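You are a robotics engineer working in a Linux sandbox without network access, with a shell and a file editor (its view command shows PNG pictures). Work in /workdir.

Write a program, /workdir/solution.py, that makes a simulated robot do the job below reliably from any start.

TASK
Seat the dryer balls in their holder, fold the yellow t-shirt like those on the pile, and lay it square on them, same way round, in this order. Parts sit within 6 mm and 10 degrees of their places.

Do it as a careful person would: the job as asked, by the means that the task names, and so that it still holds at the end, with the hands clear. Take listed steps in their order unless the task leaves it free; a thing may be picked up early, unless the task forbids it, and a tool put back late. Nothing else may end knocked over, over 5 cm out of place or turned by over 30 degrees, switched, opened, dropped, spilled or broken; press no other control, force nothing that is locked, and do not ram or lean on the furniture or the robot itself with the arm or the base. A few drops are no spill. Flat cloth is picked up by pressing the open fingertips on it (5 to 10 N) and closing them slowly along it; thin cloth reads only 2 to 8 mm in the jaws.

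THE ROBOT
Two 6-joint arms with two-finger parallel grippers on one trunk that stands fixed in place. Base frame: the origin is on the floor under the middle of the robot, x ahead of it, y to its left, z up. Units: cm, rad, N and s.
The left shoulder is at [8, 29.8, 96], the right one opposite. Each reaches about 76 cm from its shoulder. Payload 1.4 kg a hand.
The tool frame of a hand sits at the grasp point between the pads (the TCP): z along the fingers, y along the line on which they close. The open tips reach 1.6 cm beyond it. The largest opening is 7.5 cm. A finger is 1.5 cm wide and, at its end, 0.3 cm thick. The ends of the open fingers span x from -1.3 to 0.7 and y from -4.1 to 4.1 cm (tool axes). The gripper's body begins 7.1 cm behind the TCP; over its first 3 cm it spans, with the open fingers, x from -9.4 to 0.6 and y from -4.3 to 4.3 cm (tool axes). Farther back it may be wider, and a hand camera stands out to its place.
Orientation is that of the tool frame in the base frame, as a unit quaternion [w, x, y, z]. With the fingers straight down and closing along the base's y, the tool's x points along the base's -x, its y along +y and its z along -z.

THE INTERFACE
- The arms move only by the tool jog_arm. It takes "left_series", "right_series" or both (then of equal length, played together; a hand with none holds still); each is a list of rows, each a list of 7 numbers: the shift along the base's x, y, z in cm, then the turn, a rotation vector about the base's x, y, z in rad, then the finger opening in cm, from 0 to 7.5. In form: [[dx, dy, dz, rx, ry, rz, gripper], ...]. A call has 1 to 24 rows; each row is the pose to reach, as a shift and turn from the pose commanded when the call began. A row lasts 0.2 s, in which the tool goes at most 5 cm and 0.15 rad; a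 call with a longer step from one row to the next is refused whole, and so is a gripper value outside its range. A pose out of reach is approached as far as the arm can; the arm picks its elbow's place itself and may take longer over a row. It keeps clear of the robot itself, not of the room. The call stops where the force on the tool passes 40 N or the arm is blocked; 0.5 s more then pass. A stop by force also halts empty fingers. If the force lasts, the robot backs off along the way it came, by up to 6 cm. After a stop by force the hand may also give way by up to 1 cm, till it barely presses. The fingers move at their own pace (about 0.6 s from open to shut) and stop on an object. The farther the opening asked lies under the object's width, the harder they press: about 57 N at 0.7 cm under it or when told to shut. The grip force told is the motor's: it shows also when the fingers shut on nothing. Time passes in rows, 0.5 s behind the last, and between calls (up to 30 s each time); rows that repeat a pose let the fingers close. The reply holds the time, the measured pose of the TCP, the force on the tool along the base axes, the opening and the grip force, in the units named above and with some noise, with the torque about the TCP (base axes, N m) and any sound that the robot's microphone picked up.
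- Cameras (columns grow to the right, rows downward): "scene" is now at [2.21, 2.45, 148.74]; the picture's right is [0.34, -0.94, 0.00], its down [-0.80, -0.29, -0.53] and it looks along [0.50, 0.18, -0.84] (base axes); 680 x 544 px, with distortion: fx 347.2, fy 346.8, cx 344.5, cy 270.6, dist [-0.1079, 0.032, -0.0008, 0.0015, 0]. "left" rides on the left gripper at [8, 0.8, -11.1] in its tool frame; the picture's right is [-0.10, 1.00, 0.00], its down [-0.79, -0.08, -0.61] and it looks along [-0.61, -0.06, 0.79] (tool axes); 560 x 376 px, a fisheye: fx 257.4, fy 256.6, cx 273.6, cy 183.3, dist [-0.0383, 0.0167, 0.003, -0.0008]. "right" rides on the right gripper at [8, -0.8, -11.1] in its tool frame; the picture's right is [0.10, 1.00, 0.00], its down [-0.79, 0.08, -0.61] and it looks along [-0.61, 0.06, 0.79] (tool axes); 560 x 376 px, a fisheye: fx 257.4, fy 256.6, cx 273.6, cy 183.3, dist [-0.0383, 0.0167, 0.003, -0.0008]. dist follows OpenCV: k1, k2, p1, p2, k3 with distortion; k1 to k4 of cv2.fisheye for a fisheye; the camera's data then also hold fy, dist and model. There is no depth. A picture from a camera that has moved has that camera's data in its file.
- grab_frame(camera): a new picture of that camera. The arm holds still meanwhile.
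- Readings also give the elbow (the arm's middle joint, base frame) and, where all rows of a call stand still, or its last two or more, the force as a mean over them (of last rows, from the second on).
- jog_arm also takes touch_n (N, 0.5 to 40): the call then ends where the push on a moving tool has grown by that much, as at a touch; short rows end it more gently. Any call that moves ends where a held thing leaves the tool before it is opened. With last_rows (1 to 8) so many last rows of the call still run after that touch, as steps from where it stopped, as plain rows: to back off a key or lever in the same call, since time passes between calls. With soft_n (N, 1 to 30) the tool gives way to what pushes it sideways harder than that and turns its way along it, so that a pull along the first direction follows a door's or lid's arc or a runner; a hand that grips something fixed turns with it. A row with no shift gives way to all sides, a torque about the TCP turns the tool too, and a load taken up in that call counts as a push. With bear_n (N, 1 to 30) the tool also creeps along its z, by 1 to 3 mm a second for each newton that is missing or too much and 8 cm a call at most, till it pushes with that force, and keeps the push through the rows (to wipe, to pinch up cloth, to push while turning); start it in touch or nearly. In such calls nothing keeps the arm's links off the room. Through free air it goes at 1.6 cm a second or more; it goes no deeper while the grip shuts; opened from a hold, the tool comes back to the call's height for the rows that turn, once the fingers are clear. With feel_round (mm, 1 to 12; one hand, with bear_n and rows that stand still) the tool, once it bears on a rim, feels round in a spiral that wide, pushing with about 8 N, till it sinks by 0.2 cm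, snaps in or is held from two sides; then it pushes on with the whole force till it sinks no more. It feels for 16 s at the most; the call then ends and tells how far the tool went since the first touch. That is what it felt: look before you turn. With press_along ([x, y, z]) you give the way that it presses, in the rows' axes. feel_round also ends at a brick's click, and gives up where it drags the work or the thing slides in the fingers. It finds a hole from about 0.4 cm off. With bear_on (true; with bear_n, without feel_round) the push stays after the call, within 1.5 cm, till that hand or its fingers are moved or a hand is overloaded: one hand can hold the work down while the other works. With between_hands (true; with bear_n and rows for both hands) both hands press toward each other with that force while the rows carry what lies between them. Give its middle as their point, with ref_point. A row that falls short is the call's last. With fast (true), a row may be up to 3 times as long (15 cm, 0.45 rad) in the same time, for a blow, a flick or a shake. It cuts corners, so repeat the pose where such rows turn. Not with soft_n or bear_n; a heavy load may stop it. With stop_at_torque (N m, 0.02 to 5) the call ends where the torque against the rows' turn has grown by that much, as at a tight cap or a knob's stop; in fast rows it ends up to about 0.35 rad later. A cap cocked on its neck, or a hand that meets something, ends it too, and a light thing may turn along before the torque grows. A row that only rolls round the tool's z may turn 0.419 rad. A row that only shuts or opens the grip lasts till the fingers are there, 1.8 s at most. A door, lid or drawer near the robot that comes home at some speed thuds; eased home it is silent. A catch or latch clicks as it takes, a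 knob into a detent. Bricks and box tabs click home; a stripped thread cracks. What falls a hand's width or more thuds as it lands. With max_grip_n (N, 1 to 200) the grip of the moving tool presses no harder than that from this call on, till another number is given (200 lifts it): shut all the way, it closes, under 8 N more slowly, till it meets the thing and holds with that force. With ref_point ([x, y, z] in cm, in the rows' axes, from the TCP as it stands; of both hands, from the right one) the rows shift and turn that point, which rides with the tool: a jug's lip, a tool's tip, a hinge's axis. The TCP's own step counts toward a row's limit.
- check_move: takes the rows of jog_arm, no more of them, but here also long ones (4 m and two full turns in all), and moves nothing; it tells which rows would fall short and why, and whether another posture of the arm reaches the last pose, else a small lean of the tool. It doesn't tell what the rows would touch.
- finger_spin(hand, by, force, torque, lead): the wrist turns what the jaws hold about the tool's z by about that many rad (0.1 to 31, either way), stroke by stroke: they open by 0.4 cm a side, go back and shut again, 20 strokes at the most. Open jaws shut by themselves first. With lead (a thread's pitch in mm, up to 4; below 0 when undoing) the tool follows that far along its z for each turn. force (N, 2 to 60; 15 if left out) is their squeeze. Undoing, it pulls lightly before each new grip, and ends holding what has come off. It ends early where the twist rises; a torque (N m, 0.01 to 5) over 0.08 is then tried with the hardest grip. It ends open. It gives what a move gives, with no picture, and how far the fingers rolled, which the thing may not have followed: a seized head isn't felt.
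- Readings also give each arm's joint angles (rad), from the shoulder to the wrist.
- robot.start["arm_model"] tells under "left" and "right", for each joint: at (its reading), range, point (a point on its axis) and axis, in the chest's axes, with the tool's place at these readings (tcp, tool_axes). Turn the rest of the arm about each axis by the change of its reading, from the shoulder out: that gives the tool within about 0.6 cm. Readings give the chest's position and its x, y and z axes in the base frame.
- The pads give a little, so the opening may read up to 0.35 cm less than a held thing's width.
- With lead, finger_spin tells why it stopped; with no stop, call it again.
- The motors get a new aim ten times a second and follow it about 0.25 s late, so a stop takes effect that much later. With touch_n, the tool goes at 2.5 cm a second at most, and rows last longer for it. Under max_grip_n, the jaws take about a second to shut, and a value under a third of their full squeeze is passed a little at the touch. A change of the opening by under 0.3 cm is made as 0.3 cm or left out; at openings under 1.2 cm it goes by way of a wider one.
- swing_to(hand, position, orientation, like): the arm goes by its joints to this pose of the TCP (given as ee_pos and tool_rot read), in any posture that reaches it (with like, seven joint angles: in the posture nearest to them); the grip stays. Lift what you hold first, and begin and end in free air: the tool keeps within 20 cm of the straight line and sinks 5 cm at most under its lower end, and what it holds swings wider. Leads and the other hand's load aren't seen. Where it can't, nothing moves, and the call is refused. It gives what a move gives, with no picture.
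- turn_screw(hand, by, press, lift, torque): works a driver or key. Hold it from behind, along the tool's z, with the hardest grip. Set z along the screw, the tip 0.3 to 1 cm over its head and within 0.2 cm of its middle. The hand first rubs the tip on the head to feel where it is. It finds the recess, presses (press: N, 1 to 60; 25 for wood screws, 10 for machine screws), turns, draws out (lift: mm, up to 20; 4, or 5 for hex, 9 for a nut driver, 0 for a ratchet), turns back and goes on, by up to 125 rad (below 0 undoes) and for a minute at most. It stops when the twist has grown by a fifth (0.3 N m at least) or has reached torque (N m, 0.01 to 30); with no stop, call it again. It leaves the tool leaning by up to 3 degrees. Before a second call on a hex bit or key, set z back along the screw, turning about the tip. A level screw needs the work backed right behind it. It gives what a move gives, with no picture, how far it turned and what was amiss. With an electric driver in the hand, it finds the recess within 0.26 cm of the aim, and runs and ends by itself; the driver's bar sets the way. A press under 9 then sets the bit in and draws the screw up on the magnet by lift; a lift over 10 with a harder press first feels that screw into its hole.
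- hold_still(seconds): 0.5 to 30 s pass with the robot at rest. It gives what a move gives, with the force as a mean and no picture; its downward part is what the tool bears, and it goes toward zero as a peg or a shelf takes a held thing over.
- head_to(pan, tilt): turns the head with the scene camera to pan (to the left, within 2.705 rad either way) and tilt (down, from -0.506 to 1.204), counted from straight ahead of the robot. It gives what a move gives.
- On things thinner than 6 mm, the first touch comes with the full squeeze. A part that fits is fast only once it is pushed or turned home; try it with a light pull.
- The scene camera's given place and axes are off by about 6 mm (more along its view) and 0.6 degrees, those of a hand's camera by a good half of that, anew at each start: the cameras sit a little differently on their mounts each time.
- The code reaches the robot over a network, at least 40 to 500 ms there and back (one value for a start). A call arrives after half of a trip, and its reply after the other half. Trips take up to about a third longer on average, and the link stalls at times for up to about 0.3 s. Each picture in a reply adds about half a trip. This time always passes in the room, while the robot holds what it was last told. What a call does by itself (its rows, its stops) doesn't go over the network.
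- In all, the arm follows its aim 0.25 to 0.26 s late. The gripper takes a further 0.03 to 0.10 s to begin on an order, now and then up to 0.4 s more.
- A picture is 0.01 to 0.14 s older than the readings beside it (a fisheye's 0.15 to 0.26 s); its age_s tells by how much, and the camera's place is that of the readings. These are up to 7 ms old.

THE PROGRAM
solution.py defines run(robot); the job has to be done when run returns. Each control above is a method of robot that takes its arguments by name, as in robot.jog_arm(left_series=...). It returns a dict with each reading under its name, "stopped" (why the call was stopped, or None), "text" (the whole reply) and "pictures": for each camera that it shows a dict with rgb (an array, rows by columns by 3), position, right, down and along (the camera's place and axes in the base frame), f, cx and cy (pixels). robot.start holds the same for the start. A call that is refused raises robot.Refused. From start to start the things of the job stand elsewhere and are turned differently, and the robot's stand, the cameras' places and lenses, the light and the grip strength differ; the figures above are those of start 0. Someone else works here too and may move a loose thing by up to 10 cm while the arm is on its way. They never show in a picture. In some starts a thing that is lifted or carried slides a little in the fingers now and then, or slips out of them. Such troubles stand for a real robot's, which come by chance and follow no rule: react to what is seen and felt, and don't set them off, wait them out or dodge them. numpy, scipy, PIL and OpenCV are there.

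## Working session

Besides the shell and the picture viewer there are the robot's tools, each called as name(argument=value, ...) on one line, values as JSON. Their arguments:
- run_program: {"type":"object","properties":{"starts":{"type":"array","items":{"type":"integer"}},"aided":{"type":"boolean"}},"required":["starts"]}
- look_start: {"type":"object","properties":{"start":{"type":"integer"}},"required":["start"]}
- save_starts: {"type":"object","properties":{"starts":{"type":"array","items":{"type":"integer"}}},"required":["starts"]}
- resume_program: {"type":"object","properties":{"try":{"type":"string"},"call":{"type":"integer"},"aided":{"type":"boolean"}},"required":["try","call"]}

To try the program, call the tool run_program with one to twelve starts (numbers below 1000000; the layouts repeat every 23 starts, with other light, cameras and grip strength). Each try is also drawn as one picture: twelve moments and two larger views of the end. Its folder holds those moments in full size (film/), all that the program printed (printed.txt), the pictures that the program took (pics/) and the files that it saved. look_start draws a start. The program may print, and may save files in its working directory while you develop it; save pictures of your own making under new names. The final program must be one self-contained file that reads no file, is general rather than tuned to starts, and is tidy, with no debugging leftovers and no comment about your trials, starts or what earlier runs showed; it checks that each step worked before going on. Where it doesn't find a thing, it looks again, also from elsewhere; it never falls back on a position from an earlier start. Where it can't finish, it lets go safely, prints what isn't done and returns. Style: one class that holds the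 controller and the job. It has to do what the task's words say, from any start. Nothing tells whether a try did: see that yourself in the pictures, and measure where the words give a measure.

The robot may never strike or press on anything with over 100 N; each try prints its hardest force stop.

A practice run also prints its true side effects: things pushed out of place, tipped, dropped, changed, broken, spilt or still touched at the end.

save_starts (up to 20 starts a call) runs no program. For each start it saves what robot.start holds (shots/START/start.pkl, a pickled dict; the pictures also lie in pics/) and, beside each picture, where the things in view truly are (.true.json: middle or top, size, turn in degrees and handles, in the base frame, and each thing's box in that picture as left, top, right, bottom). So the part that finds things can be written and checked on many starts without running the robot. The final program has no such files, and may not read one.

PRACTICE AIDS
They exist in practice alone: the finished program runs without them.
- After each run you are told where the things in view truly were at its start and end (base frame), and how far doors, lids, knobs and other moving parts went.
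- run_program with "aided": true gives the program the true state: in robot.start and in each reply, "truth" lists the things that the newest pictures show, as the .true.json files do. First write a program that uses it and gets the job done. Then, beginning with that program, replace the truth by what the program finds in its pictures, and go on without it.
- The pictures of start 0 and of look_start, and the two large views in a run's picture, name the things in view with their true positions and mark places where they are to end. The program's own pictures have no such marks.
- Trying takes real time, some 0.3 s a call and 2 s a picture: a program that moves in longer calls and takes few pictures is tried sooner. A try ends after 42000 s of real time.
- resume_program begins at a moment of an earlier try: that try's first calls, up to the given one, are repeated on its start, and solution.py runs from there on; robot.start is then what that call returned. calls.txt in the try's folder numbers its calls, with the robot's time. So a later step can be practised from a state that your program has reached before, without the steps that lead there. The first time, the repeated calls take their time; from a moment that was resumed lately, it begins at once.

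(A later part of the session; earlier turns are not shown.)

```bash
cd /workdir; cat src/d_job.py
```

```text
    # ------------------------------------------------------------------ the dryer balls

    def survey(self):
        """Finds the table, the holder and the pile."""
        self.park(*HANDS)
        self.look()
        self.edge = self.edge or self.search(self.find_table, 'the table')
        self.holder = self.search_beside('left', self.find_holder, 'the ball holder')
        self.pile = self.search_beside('right', self.find_pile, 'the pile')
        block = placed(grid(1, 0.125) * HOLDER_HALF, self.holder.centre, self.holder.yaw)
        stack = placed(grid(1, 0.25) * (9.5, 8.8), self.pile.centre, self.pile.yaw)
        self.obstacles = np.r_[level(block, SEATED_Z + BALL_RADIUS), level(stack, PILE_TOP)]
        note('SURVEY', self.now['t'], round(time.time() - self.t0), 'edge', self.edge, 'holder', self.holder.centre, self.holder.yaw, self.holder.score, 'pile', self.pile.centre, self.pile.yaw, self.pile.score)  #DBG

    def seat_balls(self):
        """Fills the holder's cups, looking at the table anew before each ball."""
        for _ in range(14):
            self.survey()
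            if not self.holder.empty:
                return
            if self.holds_ball('left') or self.fetch_ball():
                self.seat_ball(max(self.holder.empty, key=lambda k: distance('left', self.holder.cups[k])))
        raise RuntimeError('the balls do not stay in their holder')

    def fetch_ball(self):
        """Takes a loose ball in the left hand, or brings it nearer with the right one."""
        balls = self.search(self.find_loose_balls, 'a loose dryer ball')
        ball = min(balls, key=lambda b: distance('left', b))
        shirt = self.find_shirt(TABLE + 1)
        clutter = np.concatenate([self.obstacles[:, :2], *([] if shirt is None else [shirt.points[::20]]),
                                  *(b[:2] + grid(2, 2) for b in balls if b is not ball)])
        note('BALL', ball, 'of', len(balls), 'cups', self.holder.empty, self.ball_scores, self.ball_rest)  #DBG
        if distance('left', ball) < 56:
            return self.take_ball('left', ball, clutter)
        if self.take_ball('right', ball, clutter):
            spots = vec(self.edge + 22, 0) + grid(14, 2)
            room = norm(spots[:, None] - clutter).min(1)
            cost = np.maximum(distance('left', spots), distance('right', spots)) + 5 * np.maximum(0, 8 - room)
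            place = at(spots[cost.argmin()] + self.shift_of('right'), BALL_Z + 0.1)
            rot = self.grip_rot('right', place, azimuth('right', place))
            self.move({'right': self.travel('right', at(place, 86), rot)})
            self.set_ball_down('right', place, rot)
        return False

    @staticmethod
    def grip_rot(hand, place, yaw):
        rot = within_reach(hand, place - UP, orient(yaw))
        if rot is None:
            raise RuntimeError('a ball or its place is out of reach')
        return rot

    def holds_ball(self, hand):
        return self.aim[hand][2] == BALL_GRIP and self.opening(hand) > BALL_GRIP + 0.2

    def take_ball(self, hand, ball, clutter):
        """Grips the ball, with the fingers clear of the clutter round it, and lifts it."""
        def crowding(yaw):
            fingers = ball[:2] + np.outer([4.1, -4.1], perp(toward(yaw)))
            return 30 * max(0, 2.5 - norm(fingers[:, None] - clutter).min())

        facing = azimuth(hand, ball)
        yaw = min(facing + np.arange(-90, 91, 15), key=lambda y: crowding(y) + 0.2 * abs(y - facing))
        place = ball + at(self.shift_of(hand), 0)
        rot = self.grip_rot(hand, place, yaw)
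        self.move({hand: self.travel(hand, place + 11 * UP, rot, 7.5) + [self.pose(hand, place + 5 * UP, rot)]})
        seen = self.ball_in_view(self.look_from(hand), place)
        if seen is None:
            return False
        if norm(seen - place) < 3:
            self.learn_shift(hand, (seen - ball)[:2])
        tip = seen + rot.apply(BALL_TO_TIP)
        if not self.move({hand: [self.pose(hand, tip + 4 * UP, rot), self.pose(hand, tip, rot, None, 1.5)]}):
            return False
        note('  at ball', hand, self.tip(hand), 'want', tip, 'yaw', yaw - facing, 'tilt', tilt_of(rot), self.now[hand + '_contact_force'])  #DBG
        self.move({hand: [(tip, None, None)] + [(tip + 0.1 * k * UP, None, BALL_GRIP) for k in (1, 0, 1, 0)]
                   + [self.pose(hand, at(tip, 86), rot)]})
        note('  holding', self.opening(hand), self.now[hand + '_grip_force'])  #DBG
        return self.holds_ball(hand)

    def seat_ball(self, index):
        """Takes the ball over a cup, looks from the hand where the holder is, and sets the ball in."""
        cup = self.holder.cups[index] + self.shift_of('left')
        facing = azimuth('left', cup)
        askew = (self.holder.yaw - facing + 90) % 180 - 90
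        rot = self.grip_rot('left', at(cup, BALL_Z), facing + askew - np.clip(askew, -35, 35))
        self.move({'left': self.travel('left', at(cup, 86), rot) + [self.pose('left', at(cup, 81), rot)]})
        seen = self.holder_in_view(self.look_from('left')) if self.holds_ball('left') else None
        if seen is not None:
            self.set_ball_down('left', at(placed(CUPS[index], seen.centre, seen.yaw), SEATED_Z + 0.4), rot)

    def set_ball_down(self, hand, centre, rot):
        tip = centre + rot.apply(BALL_TO_TIP)
        self.move({hand: [self.pose(hand, tip + 3.5 * UP, rot), self.pose(hand, tip, rot, None, 1.2)]}, free=False)
        note('  down', self.tip(hand), 'want', tip, 'tilt', tilt_of(rot), self.now[hand + '_contact_force'], self.opening(hand))  #DBG
        self.move({hand: [(tip + 0.1 * k * UP, None, 6.5) for k in (1, 0, 1)]
                   + [self.pose(hand, at(tip, 86), rot, None, 3)]})

    # ------------------------------------------------------------------ spreading the shirt

    def choose_lane(self):
        """Where the shirt is to lie, collar toward the robot: the y of its middle, the x of its hem."""
        x, y = self.obstacles[:, :2].T

        def cost(place):
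            lane, hem = place
            gap = (abs(y - lane) - np.interp(hem - x, [-8, -2, 16.5, 20], [0, 17, 17, 23])).min()
            reach, overhang = np.hypot(hem - 7.5, 18 + abs(lane)), self.edge + SHIRT_LENGTH - hem
            return (4 * max(0, 1.0 - gap) + 0.3 * max(0, 5 - gap) + 0.04 * lane ** 2 + 0.6 * max(0, 63 - hem)
                    + np.interp(reach, (56, 63, 73), (0, 3, 45)) + np.interp(overhang, (0, 4, 14), (0, 1.5, 30)))

        self.lane, self.hem = min(itertools.product(np.arange(-20, 16.0), np.arange(58, 72.0)), key=cost)
        self.front = max(self.edge + 3.5, 28)
        note('LANE', self.lane, 'gap', (abs(y - self.lane) - np.interp(self.hem - x, [-8, -2, 16.5, 20], [0, 17, 17, 23])).min(), 'hem', self.hem, 'edge', self.edge, 'reach', np.hypot(self.hem - 7.5, 18 + abs(self.lane)))  #DBG

    def turn_heap(self):
        """Slides the heap into the lane, its sleeve to the left and its collar to the right."""
        goal = vec(self.front + 12, self.lane)
        for _ in range(3):
            centre = self.shirt.points.mean(0)
            turn = (235 - heading(self.heap_ends()[1] - centre) + 90) % 360 - 90
            note('HEAP', centre, 'turn', turn, 'goal', goal)  #DBG
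            if abs(turn) < 25 and norm(centre - goal) < 7:
                return
            hand = min(HANDS, key=lambda h: max(distance(h, centre), distance(h, goal)))
            ends = [at(point + self.shift_of(hand), TABLE + 2.4) for point in (centre, goal)]
            turn = np.clip(1.15 * turn, -190, 190)
            yaw = (azimuth(hand, ends[0]) + azimuth(hand, ends[1]) - turn) / 2
            tilt = max(tilt_of(self.grip_rot(hand, end, y)) for end, y in zip(ends, (yaw, yaw + turn)))
            path = []
            for slid, turned in ((0, 0), (0.3, 0.1), (0.55, 0.35), (0.8, 0.65), (1, 1)):
                tip = ends[0] + slid * (ends[1] - ends[0])
                path.append(self.pose(hand, tip, leaning(tilt, azimuth(hand, tip)) * orient(yaw + turned * turn)))
            self.move({hand: self.travel(hand, ends[0] + 9 * UP, path[0][1], 7.5) + [(*path[0], 2.5)]})
            self.move({hand: path[1:] + [self.pose(hand, ends[1] + 9 * UP, path[-1][1])]})
            self.park(hand)
            self.look_at_shirt(TABLE + 1)

    def lay_out(self, spots, across, profile, yaws, away, width=3.5):
        """Lifts the shirt by two spots and lays it down along a profile of (x, z); tells if it held.

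        across gives each hand's distance to the left of the lane, away its move ahead and apart at the end.
        """
        routes = {hand: [at(spot, TABLE), at(spot, TABLE + 10)] + [vec(x, self.lane + y, z) for x, z in profile]
                  for hand, spot, y in zip(HANDS, spots, across)}
        note('LAY', spots, across)  #DBG
        poses = self.grasp(routes, dict(zip(HANDS, yaws)), width=width, span=60)
        if poses is None:
            return False
        held = self.draw(poses, 0, None, 4.6)
        self.release(HANDS, (away[0], 0), away[1])
        return held

    def shake_out_heap(self):
        """Lifts the heap by its sleeve and collar, so that it falls open."""
        self.look_at_shirt(TABLE + 1)
        self.turn_heap()
        sleeve, collar = self.heap_ends()
        spots = [self.inside(sleeve, 1.2), collar + 2 * unit(self.shirt.points.mean(0) - collar)]
        near = self.front
        far = min(near + 34, 67)
        profile = [(far - 7, 112), (far, 106), (0.44 * near + 0.56 * far, 86), (near, TABLE + 1.5)]
        aside = np.clip(5 - self.room([(near + x, self.lane - 21) for x in (8, 16, 24)]).min(), 0, 4)
        return self.lay_out(spots, (aside + 9.5, aside - 9.5), profile, (30, 120), (-2, 2), width=4)

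    def hang_by_sleeves(self, first):
        """Lifts the shirt by both sleeves and lays it down with the hem away from the robot."""
        outline = self.shirt.outline
        if first:
            beside = outline[norm(outline - self.outermost(outline, vec(-1.2, -1))) < 24]
            ends = [self.outermost(outline, vec(-1.2, 1)), self.outermost(beside, vec(0.3, -1))]
        else:
            ends = [self.outermost(outline, vec(-0.3, side)) for side in (1, -1)]
        spots = [self.inside(end, 1.0) for end in ends]
        across = (19.5 - np.maximum(0, norm(np.subtract(spots, ends)) - 2)) * (1, -1)
        near = self.front
        far = min(near + 29, 67)
        profile = [(far - 7, 107), (far, 102), (near + 16, 85), (near, TABLE + 1.3)]
        return self.lay_out(spots, across, profile, (-45, 45), (0, 2.5))

    def hang_by_hem(self):
        """Lifts the shirt by the corners of its hem and draws it out flat, away from the robot."""
        frame = self.shirt_frame()
        outline = self.shirt.outline[self.in_frame(frame, self.shirt.outline)[:, 0] < 9]
        spots = [self.inside(self.outermost(outline, toward(frame.yaw + 180 + 45 * side), 0.2), 1.1)
                 for side in (1, -1)]
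        near = max(self.hem - 44, 20)
        profile = [(near + 2, 114), (near, 104 if near < self.edge - 2 else 110),
                   (self.hem - 30, 96), (self.hem - 14, 84), (self.hem - 1, TABLE + 1.3)]
        half = min(norm(spots[0] - spots[1]) / 2 + 0.2, SHIRT_WIDTH / 2 - 0.7)
        return self.lay_out(spots, (half, -half), profile, (-75, 75), (1, 1))

    def lies_flat(self):
        frame = self.body_frame(HANDS)
        return frame.misfit < 0.42 and abs(frame.yaw - 180) < 15

    def spread_shirt(self):
        """Brings the shirt from its heap to lying flat in the lane."""
        last = None
        for _ in range(11):
            self.look_at_shirt()
            if self.shirt.area < 0.4 * SHIRT_AREA:
                last = 'heap' if self.shake_out_heap() else None
            elif self.shirt.area > 0.85 * SHIRT_AREA and self.lies_flat():
                return
            elif last == 'sleeves':
                last = 'hem' if self.hang_by_hem() else last
            else:
                last = 'sleeves' if self.hang_by_sleeves(first=last == 'heap') else last
        raise RuntimeError('the t-shirt does not come to lie flat')

    # ------------------------------------------------------------------ folding the shirt

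    def side_edge(self, frame, hand, low, high):
        """How far the shirt reaches toward the hand's side between two distances from the hem."""
        a, b = self.in_frame(frame, self.shirt.points).T
        return (-SIDE[hand] * b[(a > low) & (a < high)]).max(initial=0)

    def fold_spots(self, frame, side):
        """Where that side's hand pinches the hem's corner, and the other one the sleeve."""
        spots = self.shirt.xy[self.shirt.depth > 1.4]
        a, b = (self.in_frame(frame, spots) * (1, -SIDE[side])).T
        hindrance = 3 * np.maximum(0, 3.5 - self.room(spots)) + 3 * np.maximum(0, self.edge + 2.5 - spots[:, 0])
        corner = 0.7 * a - b + 1.5 * np.maximum(0, distance(side, spots) - 62)
        sleeve = 0.4 * abs(a - 26.5) - b + 3 * np.maximum(0, distance(OTHER[side], spots) - 62)
        return {side: spots[(corner + hindrance).argmin()], OTHER[side]: spots[(sleeve + hindrance).argmin()]}

    def fold_routes(self, frame, side, spots):
        """Each hand's way most of the way over the fold line. The sleeve's begins in the air."""
        mirror, routes = vec(1, -SIDE[side]), {}
        for hand, spot in spots.items():
            a, b = self.in_frame(frame, spot) * mirror
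            if hand == side:
                end = min(2 * FOLD_LINE + 2 - b, b - 4)
                route = [(a, b, 0)] + [(a - 0.3, *point) for point in arc(b, end, 1.0, (35, 80, 130)) + [(end, 1.6)]]
            else:
                wait, end = min(12, b - 3), min(4.5, b - 5)
                route = [(a, wait + (end - wait) * k, z) for k, z in ((0, 3), (0.2, 4.5), (0.5, 5), (0.8, 4), (1, 2.6))]
            routes[hand] = [at(placed(point[:2] * mirror, frame.origin, frame.yaw), TABLE + point[2])
                            for point in np.array(route)]
            note('SIDE', side, hand, a, b, end, 'r', distance(hand, spot))  #DBG
        return routes

    def draw_fold_in(self, frame, side, poses, lines):
        """Watches a side's fold, and draws each hand on until the fold lies on that hand's line."""
        inward, stations = at(placed((0, SIDE[side]), 0, frame.yaw), 0), np.arange(6, 33, 2)
        for limit in (4, 2.5):
            a, b = self.yellow_in(frame)
            edges = vec(*((-SIDE[side] * b[abs(a - station) < 1]).max(initial=0) for station in stations))
            seen = edges > max(np.percentile(edges, 75) - 2.5, 4)
            note('  fold edge', edges, [self.tip(h) for h in poses])  #DBG
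            if seen.sum() < 6:
                return
            fold = np.polyfit(stations[seen], edges[seen], 1)
            more = {hand: np.clip(2 * (np.polyval(fold, 4 if hand == side else 28) - 0.2 - line), -1, limit)
                    for hand, line in lines.items() if hand in poses}
            note('  more', more, lines)  #DBG
            if max(more.values()) < 0.8:
                return
            poses = {hand: [(path[-1][0] + more[hand] * inward, path[-1][1])] for hand, path in poses.items()}
            if not self.draw(poses, 0, None, 1.5):
                return
        a, b = self.yellow_in(frame); note('  fold edge', vec(*((-SIDE[side] * b[abs(a - k) < 1]).max(initial=0) for k in stations)))  #DBG

    def fold_side(self, frame, side, lines):
        """Folds one side in to the hands' lines. The sleeve is first turned out of the other arm's way."""
        across, inward = OTHER[side], placed((0, SIDE[side]), 0, frame.yaw)
        spots = {hand: spot for hand, spot in self.fold_spots(frame, side).items() if hand in lines}
        routes = self.fold_routes(frame, side, spots)
        tips, rots = self.plan(routes, {hand: azimuth(hand, route[0]) for hand, route in routes.items()}, None, 30)
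        if rots is None:
            return
        poses = {}
        if across in lines:
            lifting = [at(spots[across], TABLE), at(spots[across] + 1.2 * inward, TABLE + 2.6), routes[across][0]]
            lifted = self.grasp({across: lifting}, {across: azimuth(across, lifting[0])}, width=3.2)
            if lifted is None:
                return
            sleeve = list(zip(tips[across][1:-1] - tips[across][1] + lifted[across][1][0], rots[across][1:-1]))
            self.draw({across: [lifted[across][0], sleeve[0]]}, 0, None, 3)
            poses[across] = sleeve[1:]
        if side in lines and self.holds_cloth(poses):
            poses.update(self.take_hold({side: spots[side]}, tips, rots, 3.2) or {})
        if self.holds_cloth(lines) and self.draw(poses, 0, None, 2.5):
            self.draw_fold_in(frame, side, poses, lines)
        if poses:
            if START % 2: return self.release(poses, inward)  #DBG
            self.release(poses, 2.5 * inward, brush=True)

    def bring_sleeve_near(self, frame, side):
        """Slides the shirt sideways if that sleeve is too far from the hand across; tells if it was."""
        mirror, across = vec(1, -SIDE[side]), OTHER[side]
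        sleeve, way = placed((27, 17) * mirror, frame.origin, frame.yaw), vec(0, -SIDE[side])
        leading = placed([(a, -FOLD_LINE) for a in range(0, 38, 3)] * mirror, frame.origin, frame.yaw)
        gone = 0
        while distance(across, sleeve + gone * way) > 60.5 and self.room(leading + gone * way).min() > 3:
            gone += 0.5
        if gone < 3.5:
            return False
        spots = {hand: placed(spot * mirror, frame.origin, frame.yaw) for hand, spot in ((side, (5, 1)), (across, (28, -4)))}
        self.slide(spots, {hand: azimuth(hand, spot) for hand, spot in spots.items()}, gone * way)
        return True

    def fold_sides(self):
        """Folds both sides in, so that a straight strip is left."""
        order = HANDS if self.lane < 0 else HANDS[::-1]
        for k, side in enumerate(order):
            frame = self.body_frame(order[k:])
            if k and self.bring_sleeve_near(frame, side):
                self.look_at_shirt()
                frame = self.body_frame([side])
            parts = {side: (1, 7), OTHER[side]: (24, 32)}
            first = {hand: self.side_edge(frame, OTHER[side], *part) if k else FOLD_LINE for hand, part in parts.items()}
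            lines = {hand: FOLD_LINE + np.clip(0.7 * (FOLD_LINE - edge), -1.2, 1.2) for hand, edge in first.items()}
            for _ in range(3):
                self.fold_side(frame, side, lines)
                self.look_at_shirt()
                note('  edges', vec(*(self.side_edge(frame, side, k - 1, k + 1) for k in range(2, 33, 2))), vec(*(self.side_edge(frame, OTHER[side], k - 1, k + 1) for k in (2, 9, 18, 28))))  #DBG
                excess = {hand: self.side_edge(frame, side, *parts[hand]) - line for hand, line in lines.items()}
                lines = {hand: line for hand, line in lines.items() if excess[hand] > 2.4}
                if not lines:
                    break
            if max(excess.values()) > 4:
                raise RuntimeError('a side of the t-shirt does not fold in')

    def shoulder_spots(self, frame):
        """Where to pinch the strip on either side of its collar: far enough apart for both hands."""
        left, right = (self.side_edge(frame, hand, frame.length - 7, frame.length - 4) for hand in HANDS)
        half, spots = np.clip((left + right) / 2 - 2.0, 5.6, 6.8), {}
        for hand in HANDS:
            line = placed([(a, (right - left) / 2 - SIDE[hand] * half) for a in frame.length - np.arange(1, 5, 0.1)],
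                          frame.origin, frame.yaw)
            depths = self.depth_in_shirt(line)
            spots[hand] = line[np.argmax(depths >= min(1.4, depths.max() - 0.2))]
        return spots

    def fold_in_half(self, frame):
        """Lifts the strip by its shoulders, draws it nearer, and lays them over on the hem."""
        nearest = frame.origin[0] - SHIRT_LENGTH + 2.5
        short = max(self.edge + 2.5, 26.5) - nearest
        if short > 0:
            spots = {hand: placed((14, -5.8 * SIDE[hand]), frame.origin, frame.yaw) for hand in HANDS}
            yaws = {hand: frame.yaw - 180 - 55 * SIDE[hand] for hand in HANDS}
            return self.slide(spots, yaws, -min(short + 1.5, 12) * toward(frame.yaw))
        pull = max(0, min(frame.origin[0] - 57, nearest - 24, frame.origin[0] - self.edge - 23))
        routes = {}
        for hand, spot in self.shoulder_spots(frame).items():
            start, b = self.in_frame(frame, spot)
            end, taut = pull + frame.length - start, b + 0.6 * np.sign(b)
            route = [(start + min(pull, 1.5) - 0.5, 4), (start + pull - 2.2, 7)]
            route += arc(start + pull, end, 0.6, (60, 90, 120, 150)) + [(end, 2.6)]
            routes[hand] = [at(spot, TABLE)] + [at(placed((a, taut), frame.origin, frame.yaw), TABLE + z)
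                                                for a, z in route]
            note('HALF', hand, frame.length, 'pull', pull, start, b)  #DBG
        poses = self.grasp(routes, {hand: frame.yaw - 180 - 75 * SIDE[hand] for hand in HANDS}, None, 3.2, 15, 6)
        if poses is None:
            return None
        if self.draw(poses, 0, 2, 3.5):
            a, b = self.yellow_in(frame)
            hem = self.hem_line(a, b)
            corners = np.percentile(b[a < hem + 4], (1, 99))
            note('  hem', hem - pull, corners)  #DBG
            offset = np.clip((hem - pull, corners.mean() - 0.5), -3, 3)
            self.draw(poses, 2, None, 3.5, placed(offset, 0, frame.yaw))
            self.look()  #DBG
        return self.release(HANDS, (4, 0), brush=True)

    def fold_shirt(self):
        self.choose_lane()
        self.spread_shirt()
        self.fold_sides()
        for _ in range(4):
            self.fold_in_half(self.axis_frame())
            self.look_at_shirt(TABLE + 0.8)
            self.packet_frame(0)  #DBG
            if np.ptp(self.shirt.points[:, 0]) < 28:
                return
        raise RuntimeError('the t-shirt does not fold in half')

    # ------------------------------------------------------------------ the pile

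    def drag_onto_pile(self, packet):
        """Lifts the folded shirt by a corner of its fold and draws it onto the pile."""
        pile = self.pile
        spot = self.inside(placed((-packet.length / 2, -packet.width / 2), packet.origin, packet.yaw), 1.1)
        goal = placed(self.in_frame(packet, spot), pile.centre, pile.yaw)
        back, first, turn = unit(pile.centre - goal), heading(spot - packet.origin), wrap(pile.yaw - packet.yaw)
        lift = 18
        lift = (15.5, 18, 20)[START % 3]  #DBG
        points, headings, gone = towing_path(
            spot, first, goal + 0.6 * (lift - 4) * back, first + turn,
            lambda p: (distance('right', p) < 69) & (p[:, 0] < self.edge + TABLE_DEPTH - 7))
        points[:, 0] = np.minimum(points[:, 0], self.edge + TABLE_DEPTH - 5)
        heights = np.minimum(np.interp(gone, (0, 6, 14, 20), (4.5, 9, 15, lift)),
                             np.interp(gone[-1] - gone, (22, 32), (lift, 13)))
        route = [at(spot, TABLE), *level(points, TABLE + heights)]
        route += [at(goal + k * back, PILE_TOP + z) for k, z in ((4.5, 8.5), (1.5, 3.5), (0, 2))]
        turns = [about_z(angle - first) for angle in (first, *headings)] + [about_z(turn)] * 3
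        note('DRAG', spot, goal, 'turn', turn, 'lift', lift)  #DBG
        poses = self.grasp({'right': route}, {'right': wrap(first + 90)}, turns, width=4, roll=6)
        if poses is None:
            return False
        for k in (-6, -3):  #DBG
            self.draw(poses, 0, k, 2.5); self.look(); poses = {'right': poses['right'][k:]}  #DBG
        held = self.draw(poses, 0, None, 2.5) and self.square_on_pile(poses, back)
        self.release(['right'], -1.5 * back, brush=True)
        return held

    def square_on_pile(self, poses, back):
        """Looks how the held shirt lies on the pile, and lifts, draws and lays its corner till it is square."""
        moved = np.zeros(2)
        for _ in range(3):
            self.look_at_shirt(PILE_TOP + 1.2)
            packet = self.packet_frame(self.pile.yaw)
            off, askew = packet.origin - self.pile.centre, np.radians(packet.yaw - self.pile.yaw)
            short, aside = off @ back, 15 * askew - 0.5 * off @ perp(back)
            note('WATCH', placed(off, 0, -self.pile.yaw), np.degrees(askew), packet.length, packet.width, 'short', short, 'aside', aside)  #DBG
            if short < 0.6 and abs(aside) < 0.8:
                break
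            moved += np.clip(aside, -3, 3) * perp(back) - np.clip(short, -1, 3.5) * back
            if not self.draw(poses, -3, None, 2, moved):
                return False
        return True

    def stack_shirt(self):
        for _ in range(3):
            self.survey()
            self.shirt = self.search(lambda: self.find_shirt(TABLE + 1.2), 'the folded t-shirt')
            if self.drag_onto_pile(self.packet_frame(0)):
                break
        self.look_at_shirt(PILE_TOP + 1.2)
        packet = self.packet_frame(self.pile.yaw)
        note('RESULT', placed(packet.origin - self.pile.centre, 0, -self.pile.yaw), packet.yaw - self.pile.yaw, packet.length, packet.width)  #DBG

    # ------------------------------------------------------------------ the whole job

    def let_go(self):
        """Sets down what the hands still hold and takes them away."""
        for hand in HANDS:
            if self.holds_ball(hand):
                place = vec(self.edge + 8, 15 * SIDE[hand], BALL_Z + 0.1)
                rot = orient(azimuth(hand, place))
                self.move({hand: self.travel(hand, at(place, 86), rot)})
                self.set_ball_down(hand, place, rot)
        self.move({hand: [(None, None, 6.5)] * 3 for hand in HANDS})
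        self.park(*HANDS)

    def run(self):
        steps = [('seat the dryer balls', self.seat_balls), ('fold the t-shirt', self.fold_shirt),
                 ('lay it on the pile', self.stack_shirt)]
        self.now = self.robot.head_to(pan=0.0, tilt=HEAD_TILT)
        steps = trial(self, steps)  #DBG
        for done, (_, step) in enumerate(steps):
            try:
                step()
            except (RuntimeError, self.robot.Refused) as trouble:
                self.let_go()
                print(f'Not done: {", ".join(name for name, _ in steps[done:])}; {trouble}.')
                note('FAILED', trouble)  #DBG
                return
        print('Done.')


def trial(job, steps): return steps  #DBG
def run(robot):
    LaundryJob(robot).run()
```

```bash
cd /workdir; cat src/c_see.py; sed -n 62,95p src/b_move.py
```

```text
    # ------------------------------------------------------------------ seeing

    def look(self):
        """A new picture from the scene camera."""
        reply = self.robot.grab_frame(camera='scene')
        self.scene = develop(reply['pictures']['scene'])
        self.things = reply.get('truth') or []  #DBG
        if time.time() - self.t0 > 7200: raise RuntimeError('time')  #DBG

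    def look_from(self, hand):
        """A new picture from a hand's camera, with the gripper and the lens's rim blanked out."""
        picture = self.robot.grab_frame(camera=hand)['pictures'][hand]
        rot, half = self.rot(hand), self.opening(hand) / 2
        tcp = self.tip(hand) - rot.apply(TIP)
        hidden = cv2.dilate((picture['rgb'].max(2) < 8).astype(np.uint8), np.ones((9, 9)))
        hidden[250:] = 1
        for side in (1, -1):
            finger = [(x, side * (half + y), 2.0) for x in (-1, 0.6) for y in (-0.45, 0.7)]
            finger += [(x, side * (half + y), -5) for x in (-3, 0.8) for y in (-0.4, 3.4)]
            corners = project(picture, tcp + rot.apply(finger)).astype(np.int32)
            cv2.fillConvexPoly(hidden, cv2.convexHull(corners), 1)
        return develop(picture, hidden > 0)

    def search(self, finder, what):
        """What finder makes of the scene; where it finds nothing, the head turns and looks again."""
        found = finder()
        for pan in (0.0, -0.45, 0.45):
            if found is not None:
                break
            self.park(*HANDS)
            self.now = self.robot.head_to(pan=pan, tilt=HEAD_TILT)
            self.look()
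            found = finder()
            self.now = self.robot.head_to(pan=0.0, tilt=HEAD_TILT)
        if found is None:
            raise RuntimeError(f'I cannot find {what}')
        return found

    def search_beside(self, hand, finder, what):
        """Searches for a thing that the hand may hide. It moves aside only then: a wall may be near."""
        found = finder()
        if hand not in self.wide and (found is None or SIDE[hand] * found.centre[1] > 38):
            self.wide.add(hand)
            self.park(hand)
            self.look()
            found = None
        return found or self.search(finder, what)

    def find_table(self):
        """The x of the table's front edge."""
        colour, xy = from_above(self.scene, 'colour', (12, -25), (55, 25), TABLE, 0.2)
        light = np.median(np.nan_to_num(colour[..., 2], nan=-2), axis=1)
        rise = (light[6:] - light[:-6]) * (light[6:] > -0.3)
        return xy[rise.argmax() + 3, 0, 0] if rise.max() > 0.3 else None

    def patches(self, layer, z, gap):
        """The patches of one colour on the table, each as its points, the largest first."""
        values, xy = from_above(self.scene, layer, (self.edge - 1, -95),
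                                (self.edge + TABLE_DEPTH, 85), z, 0.25)
        mask = ndimage.binary_opening(values > 0.5)
        labels, count = ndimage.label(ndimage.binary_dilation(mask, iterations=gap))
        return sorted((xy[mask & (labels == k + 1)] for k in range(count)), key=len, reverse=True)

    @staticmethod
    def fit_pose(score, centre, yaw, span, turn):
        """The centre and yaw near the given ones that score best, found from coarse to fine."""
        for half, step, swing in ((span, 0.4, turn), (0.4, 0.1, turn / 5)):
            centres = centre + grid(half, step)
            yaws = yaw + np.linspace(-swing, swing, 9)
            scores = np.array([score(centres, y) for y in yaws])
            i, j = np.unravel_index(scores.argmax(), scores.shape)
            centre, yaw = centres[j], yaws[i]
        return SimpleNamespace(centre=centre, yaw=yaw, score=scores.max())

    @staticmethod
    def contrast(picture, layer, centres, yaw, points, normals, z, width=0.3):
        """For each centre, how much more of the layer lies inside each edge point than outside."""
        sides = []
        for offset in (-width, width):
            xy = centres[:, None] + placed(points + offset * normals, 0, yaw)
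            sides.append(sample(picture, layer, level(xy, z)))
        return sides[0] - sides[1]

    def fit_holder(self, picture, centre, yaw, span, turn):
        """The holder's pose, by its outline and the rims of its empty cups."""
        long, wide = HOLDER_HALF
        edge = [((a, s * wide), (0, s)) for s in (1, -1) for a in np.linspace(-9.3, 9.3, 14)]
        edge += [((s * long, b), (s, 0)) for s in (1, -1) for b in np.linspace(-3, 3, 8)]
        points, normals = np.array(edge, float).transpose(1, 0, 2)
        sight = picture['position'][:2] - placed(points, centre, yaw)
        z = np.where((placed(normals, 0, yaw) * sight).sum(1) > 0, TABLE, HOLDER_TOP)
        spokes = np.array([toward(a) for a in range(0, 360, 24)] * 3)
        rims = spokes * CUP_RADIUS + np.repeat(CUPS, 15, axis=0)

        def score(centres, angle):
            outline = self.contrast(picture, 'wood', centres, angle, points, normals, z)
            cups = self.contrast(picture, 'colour', centres, angle, rims, spokes, HOLDER_TOP)
            shade = np.clip(-cups[..., 2], -0.1, 0.4) * (abs(cups[..., 0]) < 0.12)
            return (np.nansum(outline, 1) + np.nansum(shade, 1)) / len(points)

        return self.fit_pose(score, centre, yaw, span, turn)

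    def find_holder(self):
        fits = []
        for points in self.patches('wood', HOLDER_TOP, 5):
            if 40 < len(points) / 16 < 260:
                axis = np.linalg.eigh(np.cov(points.T))[1][:, 1]
                fits.append(self.fit_holder(self.scene, points.mean(0), heading(axis), 3.2, 10))
        best = max(fits, key=lambda fit: fit.score, default=None)
        if best is None or best.score < 0.3:
            return None
        best.cups = placed(CUPS, best.centre, best.yaw)
        wood = sample(self.scene, 'wood', level(best.cups[:, None] + grid(1, 0.5), SEATED_Z))
        best.empty = [k for k in range(len(CUPS)) if wood[k].mean() > 0.5]
        return best

    def holder_in_view(self, picture):
        """The holder as the left hand's camera sees it, or None if it is not where it stood."""
        centre = self.holder.centre + self.shift_of('left')
        best = max((self.fit_holder(picture, start, self.holder.yaw, 3.2, 8)
                    for start in placed(CUPS, centre, self.holder.yaw)),
                   key=lambda fit: fit.score - 0.03 * norm(fit.centre - centre))
        note('  holder seen', best.centre - centre, best.yaw - self.holder.yaw, best.score)  #DBG
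        return best if best.score > 0.2 and norm(best.centre - centre) < 3.2 else None

    def find_pile(self):
        """The pose of the pile's top shirt; its yaw points to the collar."""
        patches = self.patches('red', PILE_TOP - 1.1, 3)
        if not patches or len(patches[0]) / 16 < 200:
            return None
        points, directions = along_line(FOLDED_OUTLINE + [(a, -b) for a, b in FOLDED_OUTLINE[-2::-1]])
        normals = directions[:, ::-1] * (1, -1)
        spokes = np.array([toward(a) for a in range(120, 241, 15)])

        def score(centres, angle):
            outline = self.contrast(self.scene, 'red', centres, angle, points, normals, PILE_TOP - 1.1, 0.4)
            neck = self.contrast(self.scene, 'colour', centres, angle, vec(8, 0) + 4.2 * spokes, spokes,
                                 PILE_TOP - 1.1, 0.7)
            shade = np.clip(-neck[..., 0] - neck[..., 2], -0.12, 0.12)
            return np.nansum(outline, 1) / len(points) + 1.5 * np.nansum(shade, 1) / len(spokes)

        best = max((self.fit_pose(score, patches[0].mean(0), yaw, 1.6, 15) for yaw in range(0, 360, 30)),
                   key=lambda fit: fit.score)
        best.yaw = wrap(best.yaw)
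        return best if best.score > 0.5 else None

    @staticmethod
    def roundness(picture, centres, band=0.14, full=0.3):
        """For each centre, how well a grey ball there explains the picture (0 to 1)."""
        sight = unit(centres - picture['position'])
        first = unit(np.cross(sight, [0, 1, 0]))
        angles = np.linspace(0, 2 * np.pi, 20, endpoint=False)[:, None]
        ring = first[:, None] * np.cos(angles) + np.cross(sight, first)[:, None] * np.sin(angles)
        core, inner, outer = (sample(picture, 'colour', centres[:, None] + ring * k * BALL_RADIUS)
                              for k in (0.55, 1 - band, 1 + band))
        step = np.minimum(norm(outer - inner) / full, 1) - 0.3 * np.minimum(norm(inner - core) / 0.6, 1)
        grey = (norm(inner[..., :2]) < 0.17) & (core[..., 2] > -1.6) & (inner[..., 2] < 0)
        return np.where(np.isnan(step), 0.25, step * grey).mean(1)

    def find_loose_balls(self):
        """The middles of the balls that lie on the table, at most one for each empty cup."""
        colour, xy = from_above(self.scene, 'colour', (self.edge, -85),
                                (self.edge + TABLE_DEPTH, 85), BALL_Z, 0.4)
        shade = colour[..., 2]
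        spots = xy[(norm(colour[..., :2]) < 0.15) & (shade < -0.15) & (shade > -1.2)]
        spots = spots[norm(spots[:, None] - self.holder.cups).min(1) > 3]
        scores = self.roundness(self.scene, level(spots, BALL_Z))
        balls = []
        self.ball_scores = []  #DBG
        while len(balls) < len(self.holder.empty) and scores.max(initial=0) > (0.76 if balls else 0.55):
            near = level(spots[scores.argmax()] + grid(0.4, 0.1), BALL_Z)
            fine = self.roundness(self.scene, near)
            weight = np.maximum(fine - fine.max() + 0.05, 0)
            balls.append(weight @ near / weight.sum())
            self.ball_scores.append(round(float(scores.max()), 2))  #DBG
            scores[norm(spots - balls[-1][:2]) < 4] = 0
        self.ball_rest = scores.max(initial=0)  #DBG
        return balls or None

    def ball_in_view(self, picture, place):
        """The middle of a ball near the place, by its direction and apparent size; or None."""
        spots = place + level(grid(3.6, 0.3), 0)
        scores = self.roundness(picture, spots)
        if scores.max() < 0.5:
            note('  no ball', scores.max())  #DBG
            return None
        rays = spots[scores.argmax()] + level(grid(0.6, 0.1), 0) - picture['position']
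        centres = (picture['position'] + rays * np.linspace(0.9, 1.1, 17)[:, None, None]).reshape(-1, 3)
        best = centres[self.roundness(picture, centres, 0.04, 0.6).argmax()]
        note('  ball seen', spots[scores.argmax()] - place, scores.max(), 'fine', best - place)  #DBG
        return best

    def find_shirt(self, z=TABLE + 0.4):
        """The yellow shirt as it appears on the level z: points, outline, area and depth map."""
        step, low = 0.2, vec(self.edge - 8, -90)
        values, xy = from_above(self.scene, 'yellow', low, (self.edge + TABLE_DEPTH + 4, 60), z, step)
        mask = cv2.morphologyEx((values > 0.5).astype(np.uint8), cv2.MORPH_OPEN, np.ones((3, 3)))
        contours = cv2.findContours(mask, cv2.RETR_EXTERNAL, cv2.CHAIN_APPROX_NONE)[0]
        contour = max(contours, key=cv2.contourArea, default=None)
        if contour is None or cv2.contourArea(contour) * step ** 2 < 100:
            return None
        mask = cv2.drawContours(mask * 0, [contour], -1, 1, -1) > 0
        depth = (ndimage.distance_transform_edt(mask) - ndimage.distance_transform_edt(~mask)) * step
        return SimpleNamespace(points=xy[mask], outline=low + contour[:, 0, ::-1] * step, z=z, low=low,
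                               step=step, xy=xy, depth=depth, area=mask.sum() * step ** 2)

    def look_at_shirt(self, z=TABLE + 0.4):
        self.look()
        self.shirt = self.search(lambda: self.find_shirt(z), 'the yellow t-shirt')
        note('LOOK', self.now['t'], round(time.time() - self.t0), 'area', round(self.shirt.area), [(t['centre'], t['own_corners'], t['neck']) for t in self.things if 'yellow' in t['name']])  #DBG

    def depth_in_shirt(self, points):
        """How far inside the shirt's outline the points lie (below zero: outside)."""
        cells = np.moveaxis((points - self.shirt.low) / self.shirt.step, -1, 0)
        return ndimage.map_coordinates(self.shirt.depth, cells, order=1, mode='nearest')

    def seen_shift(self, hand):
        """How far from its place in the scene picture a touching hand's camera sees the shirt's edge."""
        picture, tip, guess = self.look_from(hand), self.tip(hand), self.shift_of(hand)
        yellow, xy = from_above(picture, 'yellow', tip[:2] - 6.5, tip[:2] + 6.5, tip[2], 0.1)
        lit = sample(picture, 'colour', level(xy, tip[2]))[..., 2] > -1.3
        cloth = ndimage.binary_opening(yellow > 0.5)
        bare = ndimage.binary_opening((yellow < 0.5) & lit, iterations=2)
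        edge = xy[cloth & ndimage.binary_dilation(bare, iterations=2) & (norm(xy - tip[:2]) < 6.5)]
        if len(edge) < 40:
            note('  shift', hand, 'no edge')  #DBG
            return None
        offsets = grid(3, 0.1)
        misfit = abs(self.depth_in_shirt(edge[::len(edge) // 60 + 1] - guess - offsets[:, None]) - 0.2)
        cost = np.minimum(misfit, 0.8).mean(1) + 0.025 * (offsets ** 2).sum(1)
        note('  shift', hand, guess, '+', offsets[cost.argmin()], 'n', len(edge), 'cost', cost.min())  #DBG
        return guess + offsets[cost.argmin()] if cost.min() < 0.45 else None

    def inside(self, point, depth):
        """The nearest point that lies that deep inside the shirt's outline, and clear of other things."""
        deep = self.shirt.xy[self.shirt.depth > min(depth, self.shirt.depth.max() / 2)]
        return deep[(norm(deep - point) + 5 * np.maximum(0, 3.5 - self.room(deep))).argmin()]

    @staticmethod
    def outermost(points, direction, band=0.4):
        """The middle of those points that reach farthest in the direction."""
        extent = points @ unit(direction)
        return points[extent > extent.max() - band].mean(0)

    def heap_ends(self):
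        """The heap's two protruding ends: a pointed one (sleeve) and a blunt one (collar)."""
        centre = self.shirt.points.mean(0)
        rays = self.shirt.outline - centre
        angles = np.round(heading(rays.T)).astype(int) % 360
        radius = np.zeros(360)
        np.maximum.at(radius, angles, norm(rays))
        radius = ndimage.maximum_filter1d(radius, 3, mode='wrap')
        pointed, blunt = (ndimage.gaussian_filter1d(radius, s, mode='wrap') for s in (3, 7))
        blunt -= 0.5 * ndimage.gaussian_filter1d(radius, 25, mode='wrap')
        collar, gap = max(itertools.product(range(360), range(110, 150)),
                          key=lambda c: blunt[c[0]] + pointed[c[0] - c[1]])
        return [centre + toward(a) * radius[a] for a in (collar - gap, collar)]

    def axis_frame(self):
        """Axes of a shirt that lies straight: a runs from the middle of the hem to that of the collar."""
        frame = SimpleNamespace(origin=self.shirt.points.mean(0), yaw=180.0)
        for _ in range(2):
            outline = self.in_frame(frame, self.shirt.outline)
            sides = [(outline[side * outline[:, 1] > 2], side) for side in (1, -1)]
            hem = np.mean([self.outermost(half, vec(-1, 0.7 * side), 0.3) for half, side in sides], 0)
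            neck = np.mean([self.outermost(half, vec(1, 0.2 * side), 0.3) for half, side in sides], 0)
            frame.origin, frame.yaw = placed(hem, frame.origin, frame.yaw), frame.yaw + heading(neck - hem)
        a, b = self.in_frame(frame, self.shirt.points).T
        frame.origin = placed((self.hem_line(a, b), 0), frame.origin, frame.yaw)
        frame.length = a.max() - 0.2 - self.hem_line(a, b)
        note('  axis', frame.origin, frame.yaw, 'L', frame.length, [(a, round(float(self.side_edge(frame, 'left', a - 1, a + 1)), 1), round(float(self.side_edge(frame, 'right', a - 1, a + 1)), 1)) for a in (2, 8, 14, 20, 26, 31)])  #DBG
        return frame

    @staticmethod
    def hem_line(a, b):
        """Where the middle of the hem lies among points of the shirt."""
        middle = a[abs(b) < 4]
        return np.percentile(middle, 0.5) - 0.15 if len(middle) else 0.0

    def shirt_frame(self, yaw=180.0):
        """Axes of the shirt: a runs from the middle of the hem to the collar, b across it."""
        points, best = self.shirt.points, None
        for angle in yaw + np.arange(-30, 31.0):
            a, b = points @ toward(angle), points @ perp(toward(angle))
            hem = np.percentile(a, 0.5) - 0.15
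            body = b[a < hem + 16]
            low, high = np.percentile(body, [0.7, 99.3]) + vec(-0.15, 0.15)
            fill = len(body) * self.shirt.step ** 2 / (16 * (high - low))
            if best is None or fill > best.fill:
                best = SimpleNamespace(origin=placed((hem, (low + high) / 2), 0, angle), yaw=angle,
                                       width=high - low, length=a.max() - 0.2 - hem, fill=fill)
        note('  frame', best.origin, best.yaw, 'W', best.width, 'L', best.length, 'fill', best.fill)  #DBG
        return best

    @staticmethod
    def in_frame(frame, points):
        return placed(points - frame.origin, 0, -frame.yaw)

    def yellow_in(self, frame):
        """Looks, and returns a and b of all that is yellow, though an arm may cut the shirt in parts."""
        self.look()
        yellow, xy = from_above(self.scene, 'yellow', frame.origin - (45, 32), frame.origin + (10, 32),
                                TABLE + 0.6, 0.2)
        return self.in_frame(frame, xy[ndimage.binary_opening(yellow > 0.5)]).T

    def body_frame(self, sides):
        """Axes of the spread shirt, fitted to its outline on these sides; misfit tells how well."""
        half = np.concatenate([along_line(line)[0] for line in BODY_OUTLINE]) - (18, 0)
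        points = np.concatenate([half * (1, -SIDE[side]) for side in sides])
        guess = self.axis_frame()
        middle = placed((18, 0), guess.origin, guess.yaw)
        points = points[placed(points, middle, guess.yaw)[:, 0] > self.edge + 0.5]

        def fitted(scale):
            def score(centres, yaw):
                depths = self.depth_in_shirt(centres[:, None] + placed(scale * points, 0, yaw))
                return -np.minimum(abs(depths), 1.5).mean(1)

            fit = self.fit_pose(score, middle, guess.yaw, 4, 10)
            return SimpleNamespace(origin=placed((-18 * scale, 0), fit.centre, fit.yaw), yaw=fit.yaw,
                                   misfit=-fit.score, length=SHIRT_LENGTH * scale)

        frame = min(map(fitted, (0.99, 1.005, 1.02, 1.035)), key=lambda fit: fit.misfit)
        note('  body', frame.origin, frame.yaw, 'misfit', frame.misfit, frame.length)  #DBG
        return frame

    def packet_frame(self, yaw):
        """The rectangle round the folded shirt, its yaw within 45 degrees of the given one."""
        rays = (self.shirt.points - self.shirt.points.mean(0)) @ (1, 1j)
        yaw += (np.degrees(np.angle((rays ** 4).sum())) / 4 - yaw) % 90 - 45  # its corners set this phase
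        local = placed(self.shirt.points, 0, -yaw)
        length, width = np.ptp(local, axis=0)
        centre = placed(np.percentile(local, (1.5, 98.5), axis=0).mean(0), 0, yaw)
        note('  packet', centre, yaw, 'L', length, 'W', width, 'fill', self.shirt.area / length / width)  #DBG
        return SimpleNamespace(origin=centre, yaw=yaw, length=length, width=width)

        free tells that the hands end in the air. Returns False if they ran into something.
        """
        poses = self.steps(paths, speed)
        while any(poses.values()):
            part = {hand: path[:24] for hand, path in poses.items()}
            self.now = self.robot.jog_arm(**self.series(part))
            done, stopped = len(part[next(iter(part))]), self.now['stopped']
            if stopped:
                done = 1 + np.argmin(sum(norm([pose[0] for pose in path] - self.tip(hand))
                                         for hand, path in part.items()))
            self.aim.update({hand: path[done - 1] for hand, path in part.items()})
            poses = {hand: path[done:] for hand, path in poses.items()}
            if stopped or any('reach' in key for key in self.now):
                note('  STOPPED', self.now['t'], stopped, [(k, v) for k, v in self.now.items() if 'reach' in k], [self.tip(h) for h in paths])  #DBG
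                for hand in paths:
                    self.aim[hand] = (self.tip(hand) - self.sag[hand], self.rot(hand), self.aim[hand][2])
                if stopped and 'left the' not in stopped:
                    return False
                poses = self.steps({hand: [(tip + self.sag[hand], rot, grip) for tip, rot, grip in path]
                                    for hand, path in poses.items()}, 4.7)
        for hand in paths if free else ():
            tip, rot, grip = self.aim[hand]
            self.sag[hand] = self.tip(hand) - tip
            if (self.rot(hand) * rot.inv()).magnitude() > 0.1:
                note('  ROT OFF', hand, (self.rot(hand) * rot.inv()).magnitude())  #DBG
                self.aim[hand] = (tip, self.rot(hand), grip)
        return True

    @staticmethod
    def pose(hand, tip, rot, opening=None, *speed):
        """A way point that is tilted further where reach needs it, and clear of the trunk."""
        tilted = within_reach(hand, tip, rot) if posture(hand, tip, rot)[0] < 0.03 else None
        rot = rot if tilted is None else tilted
```

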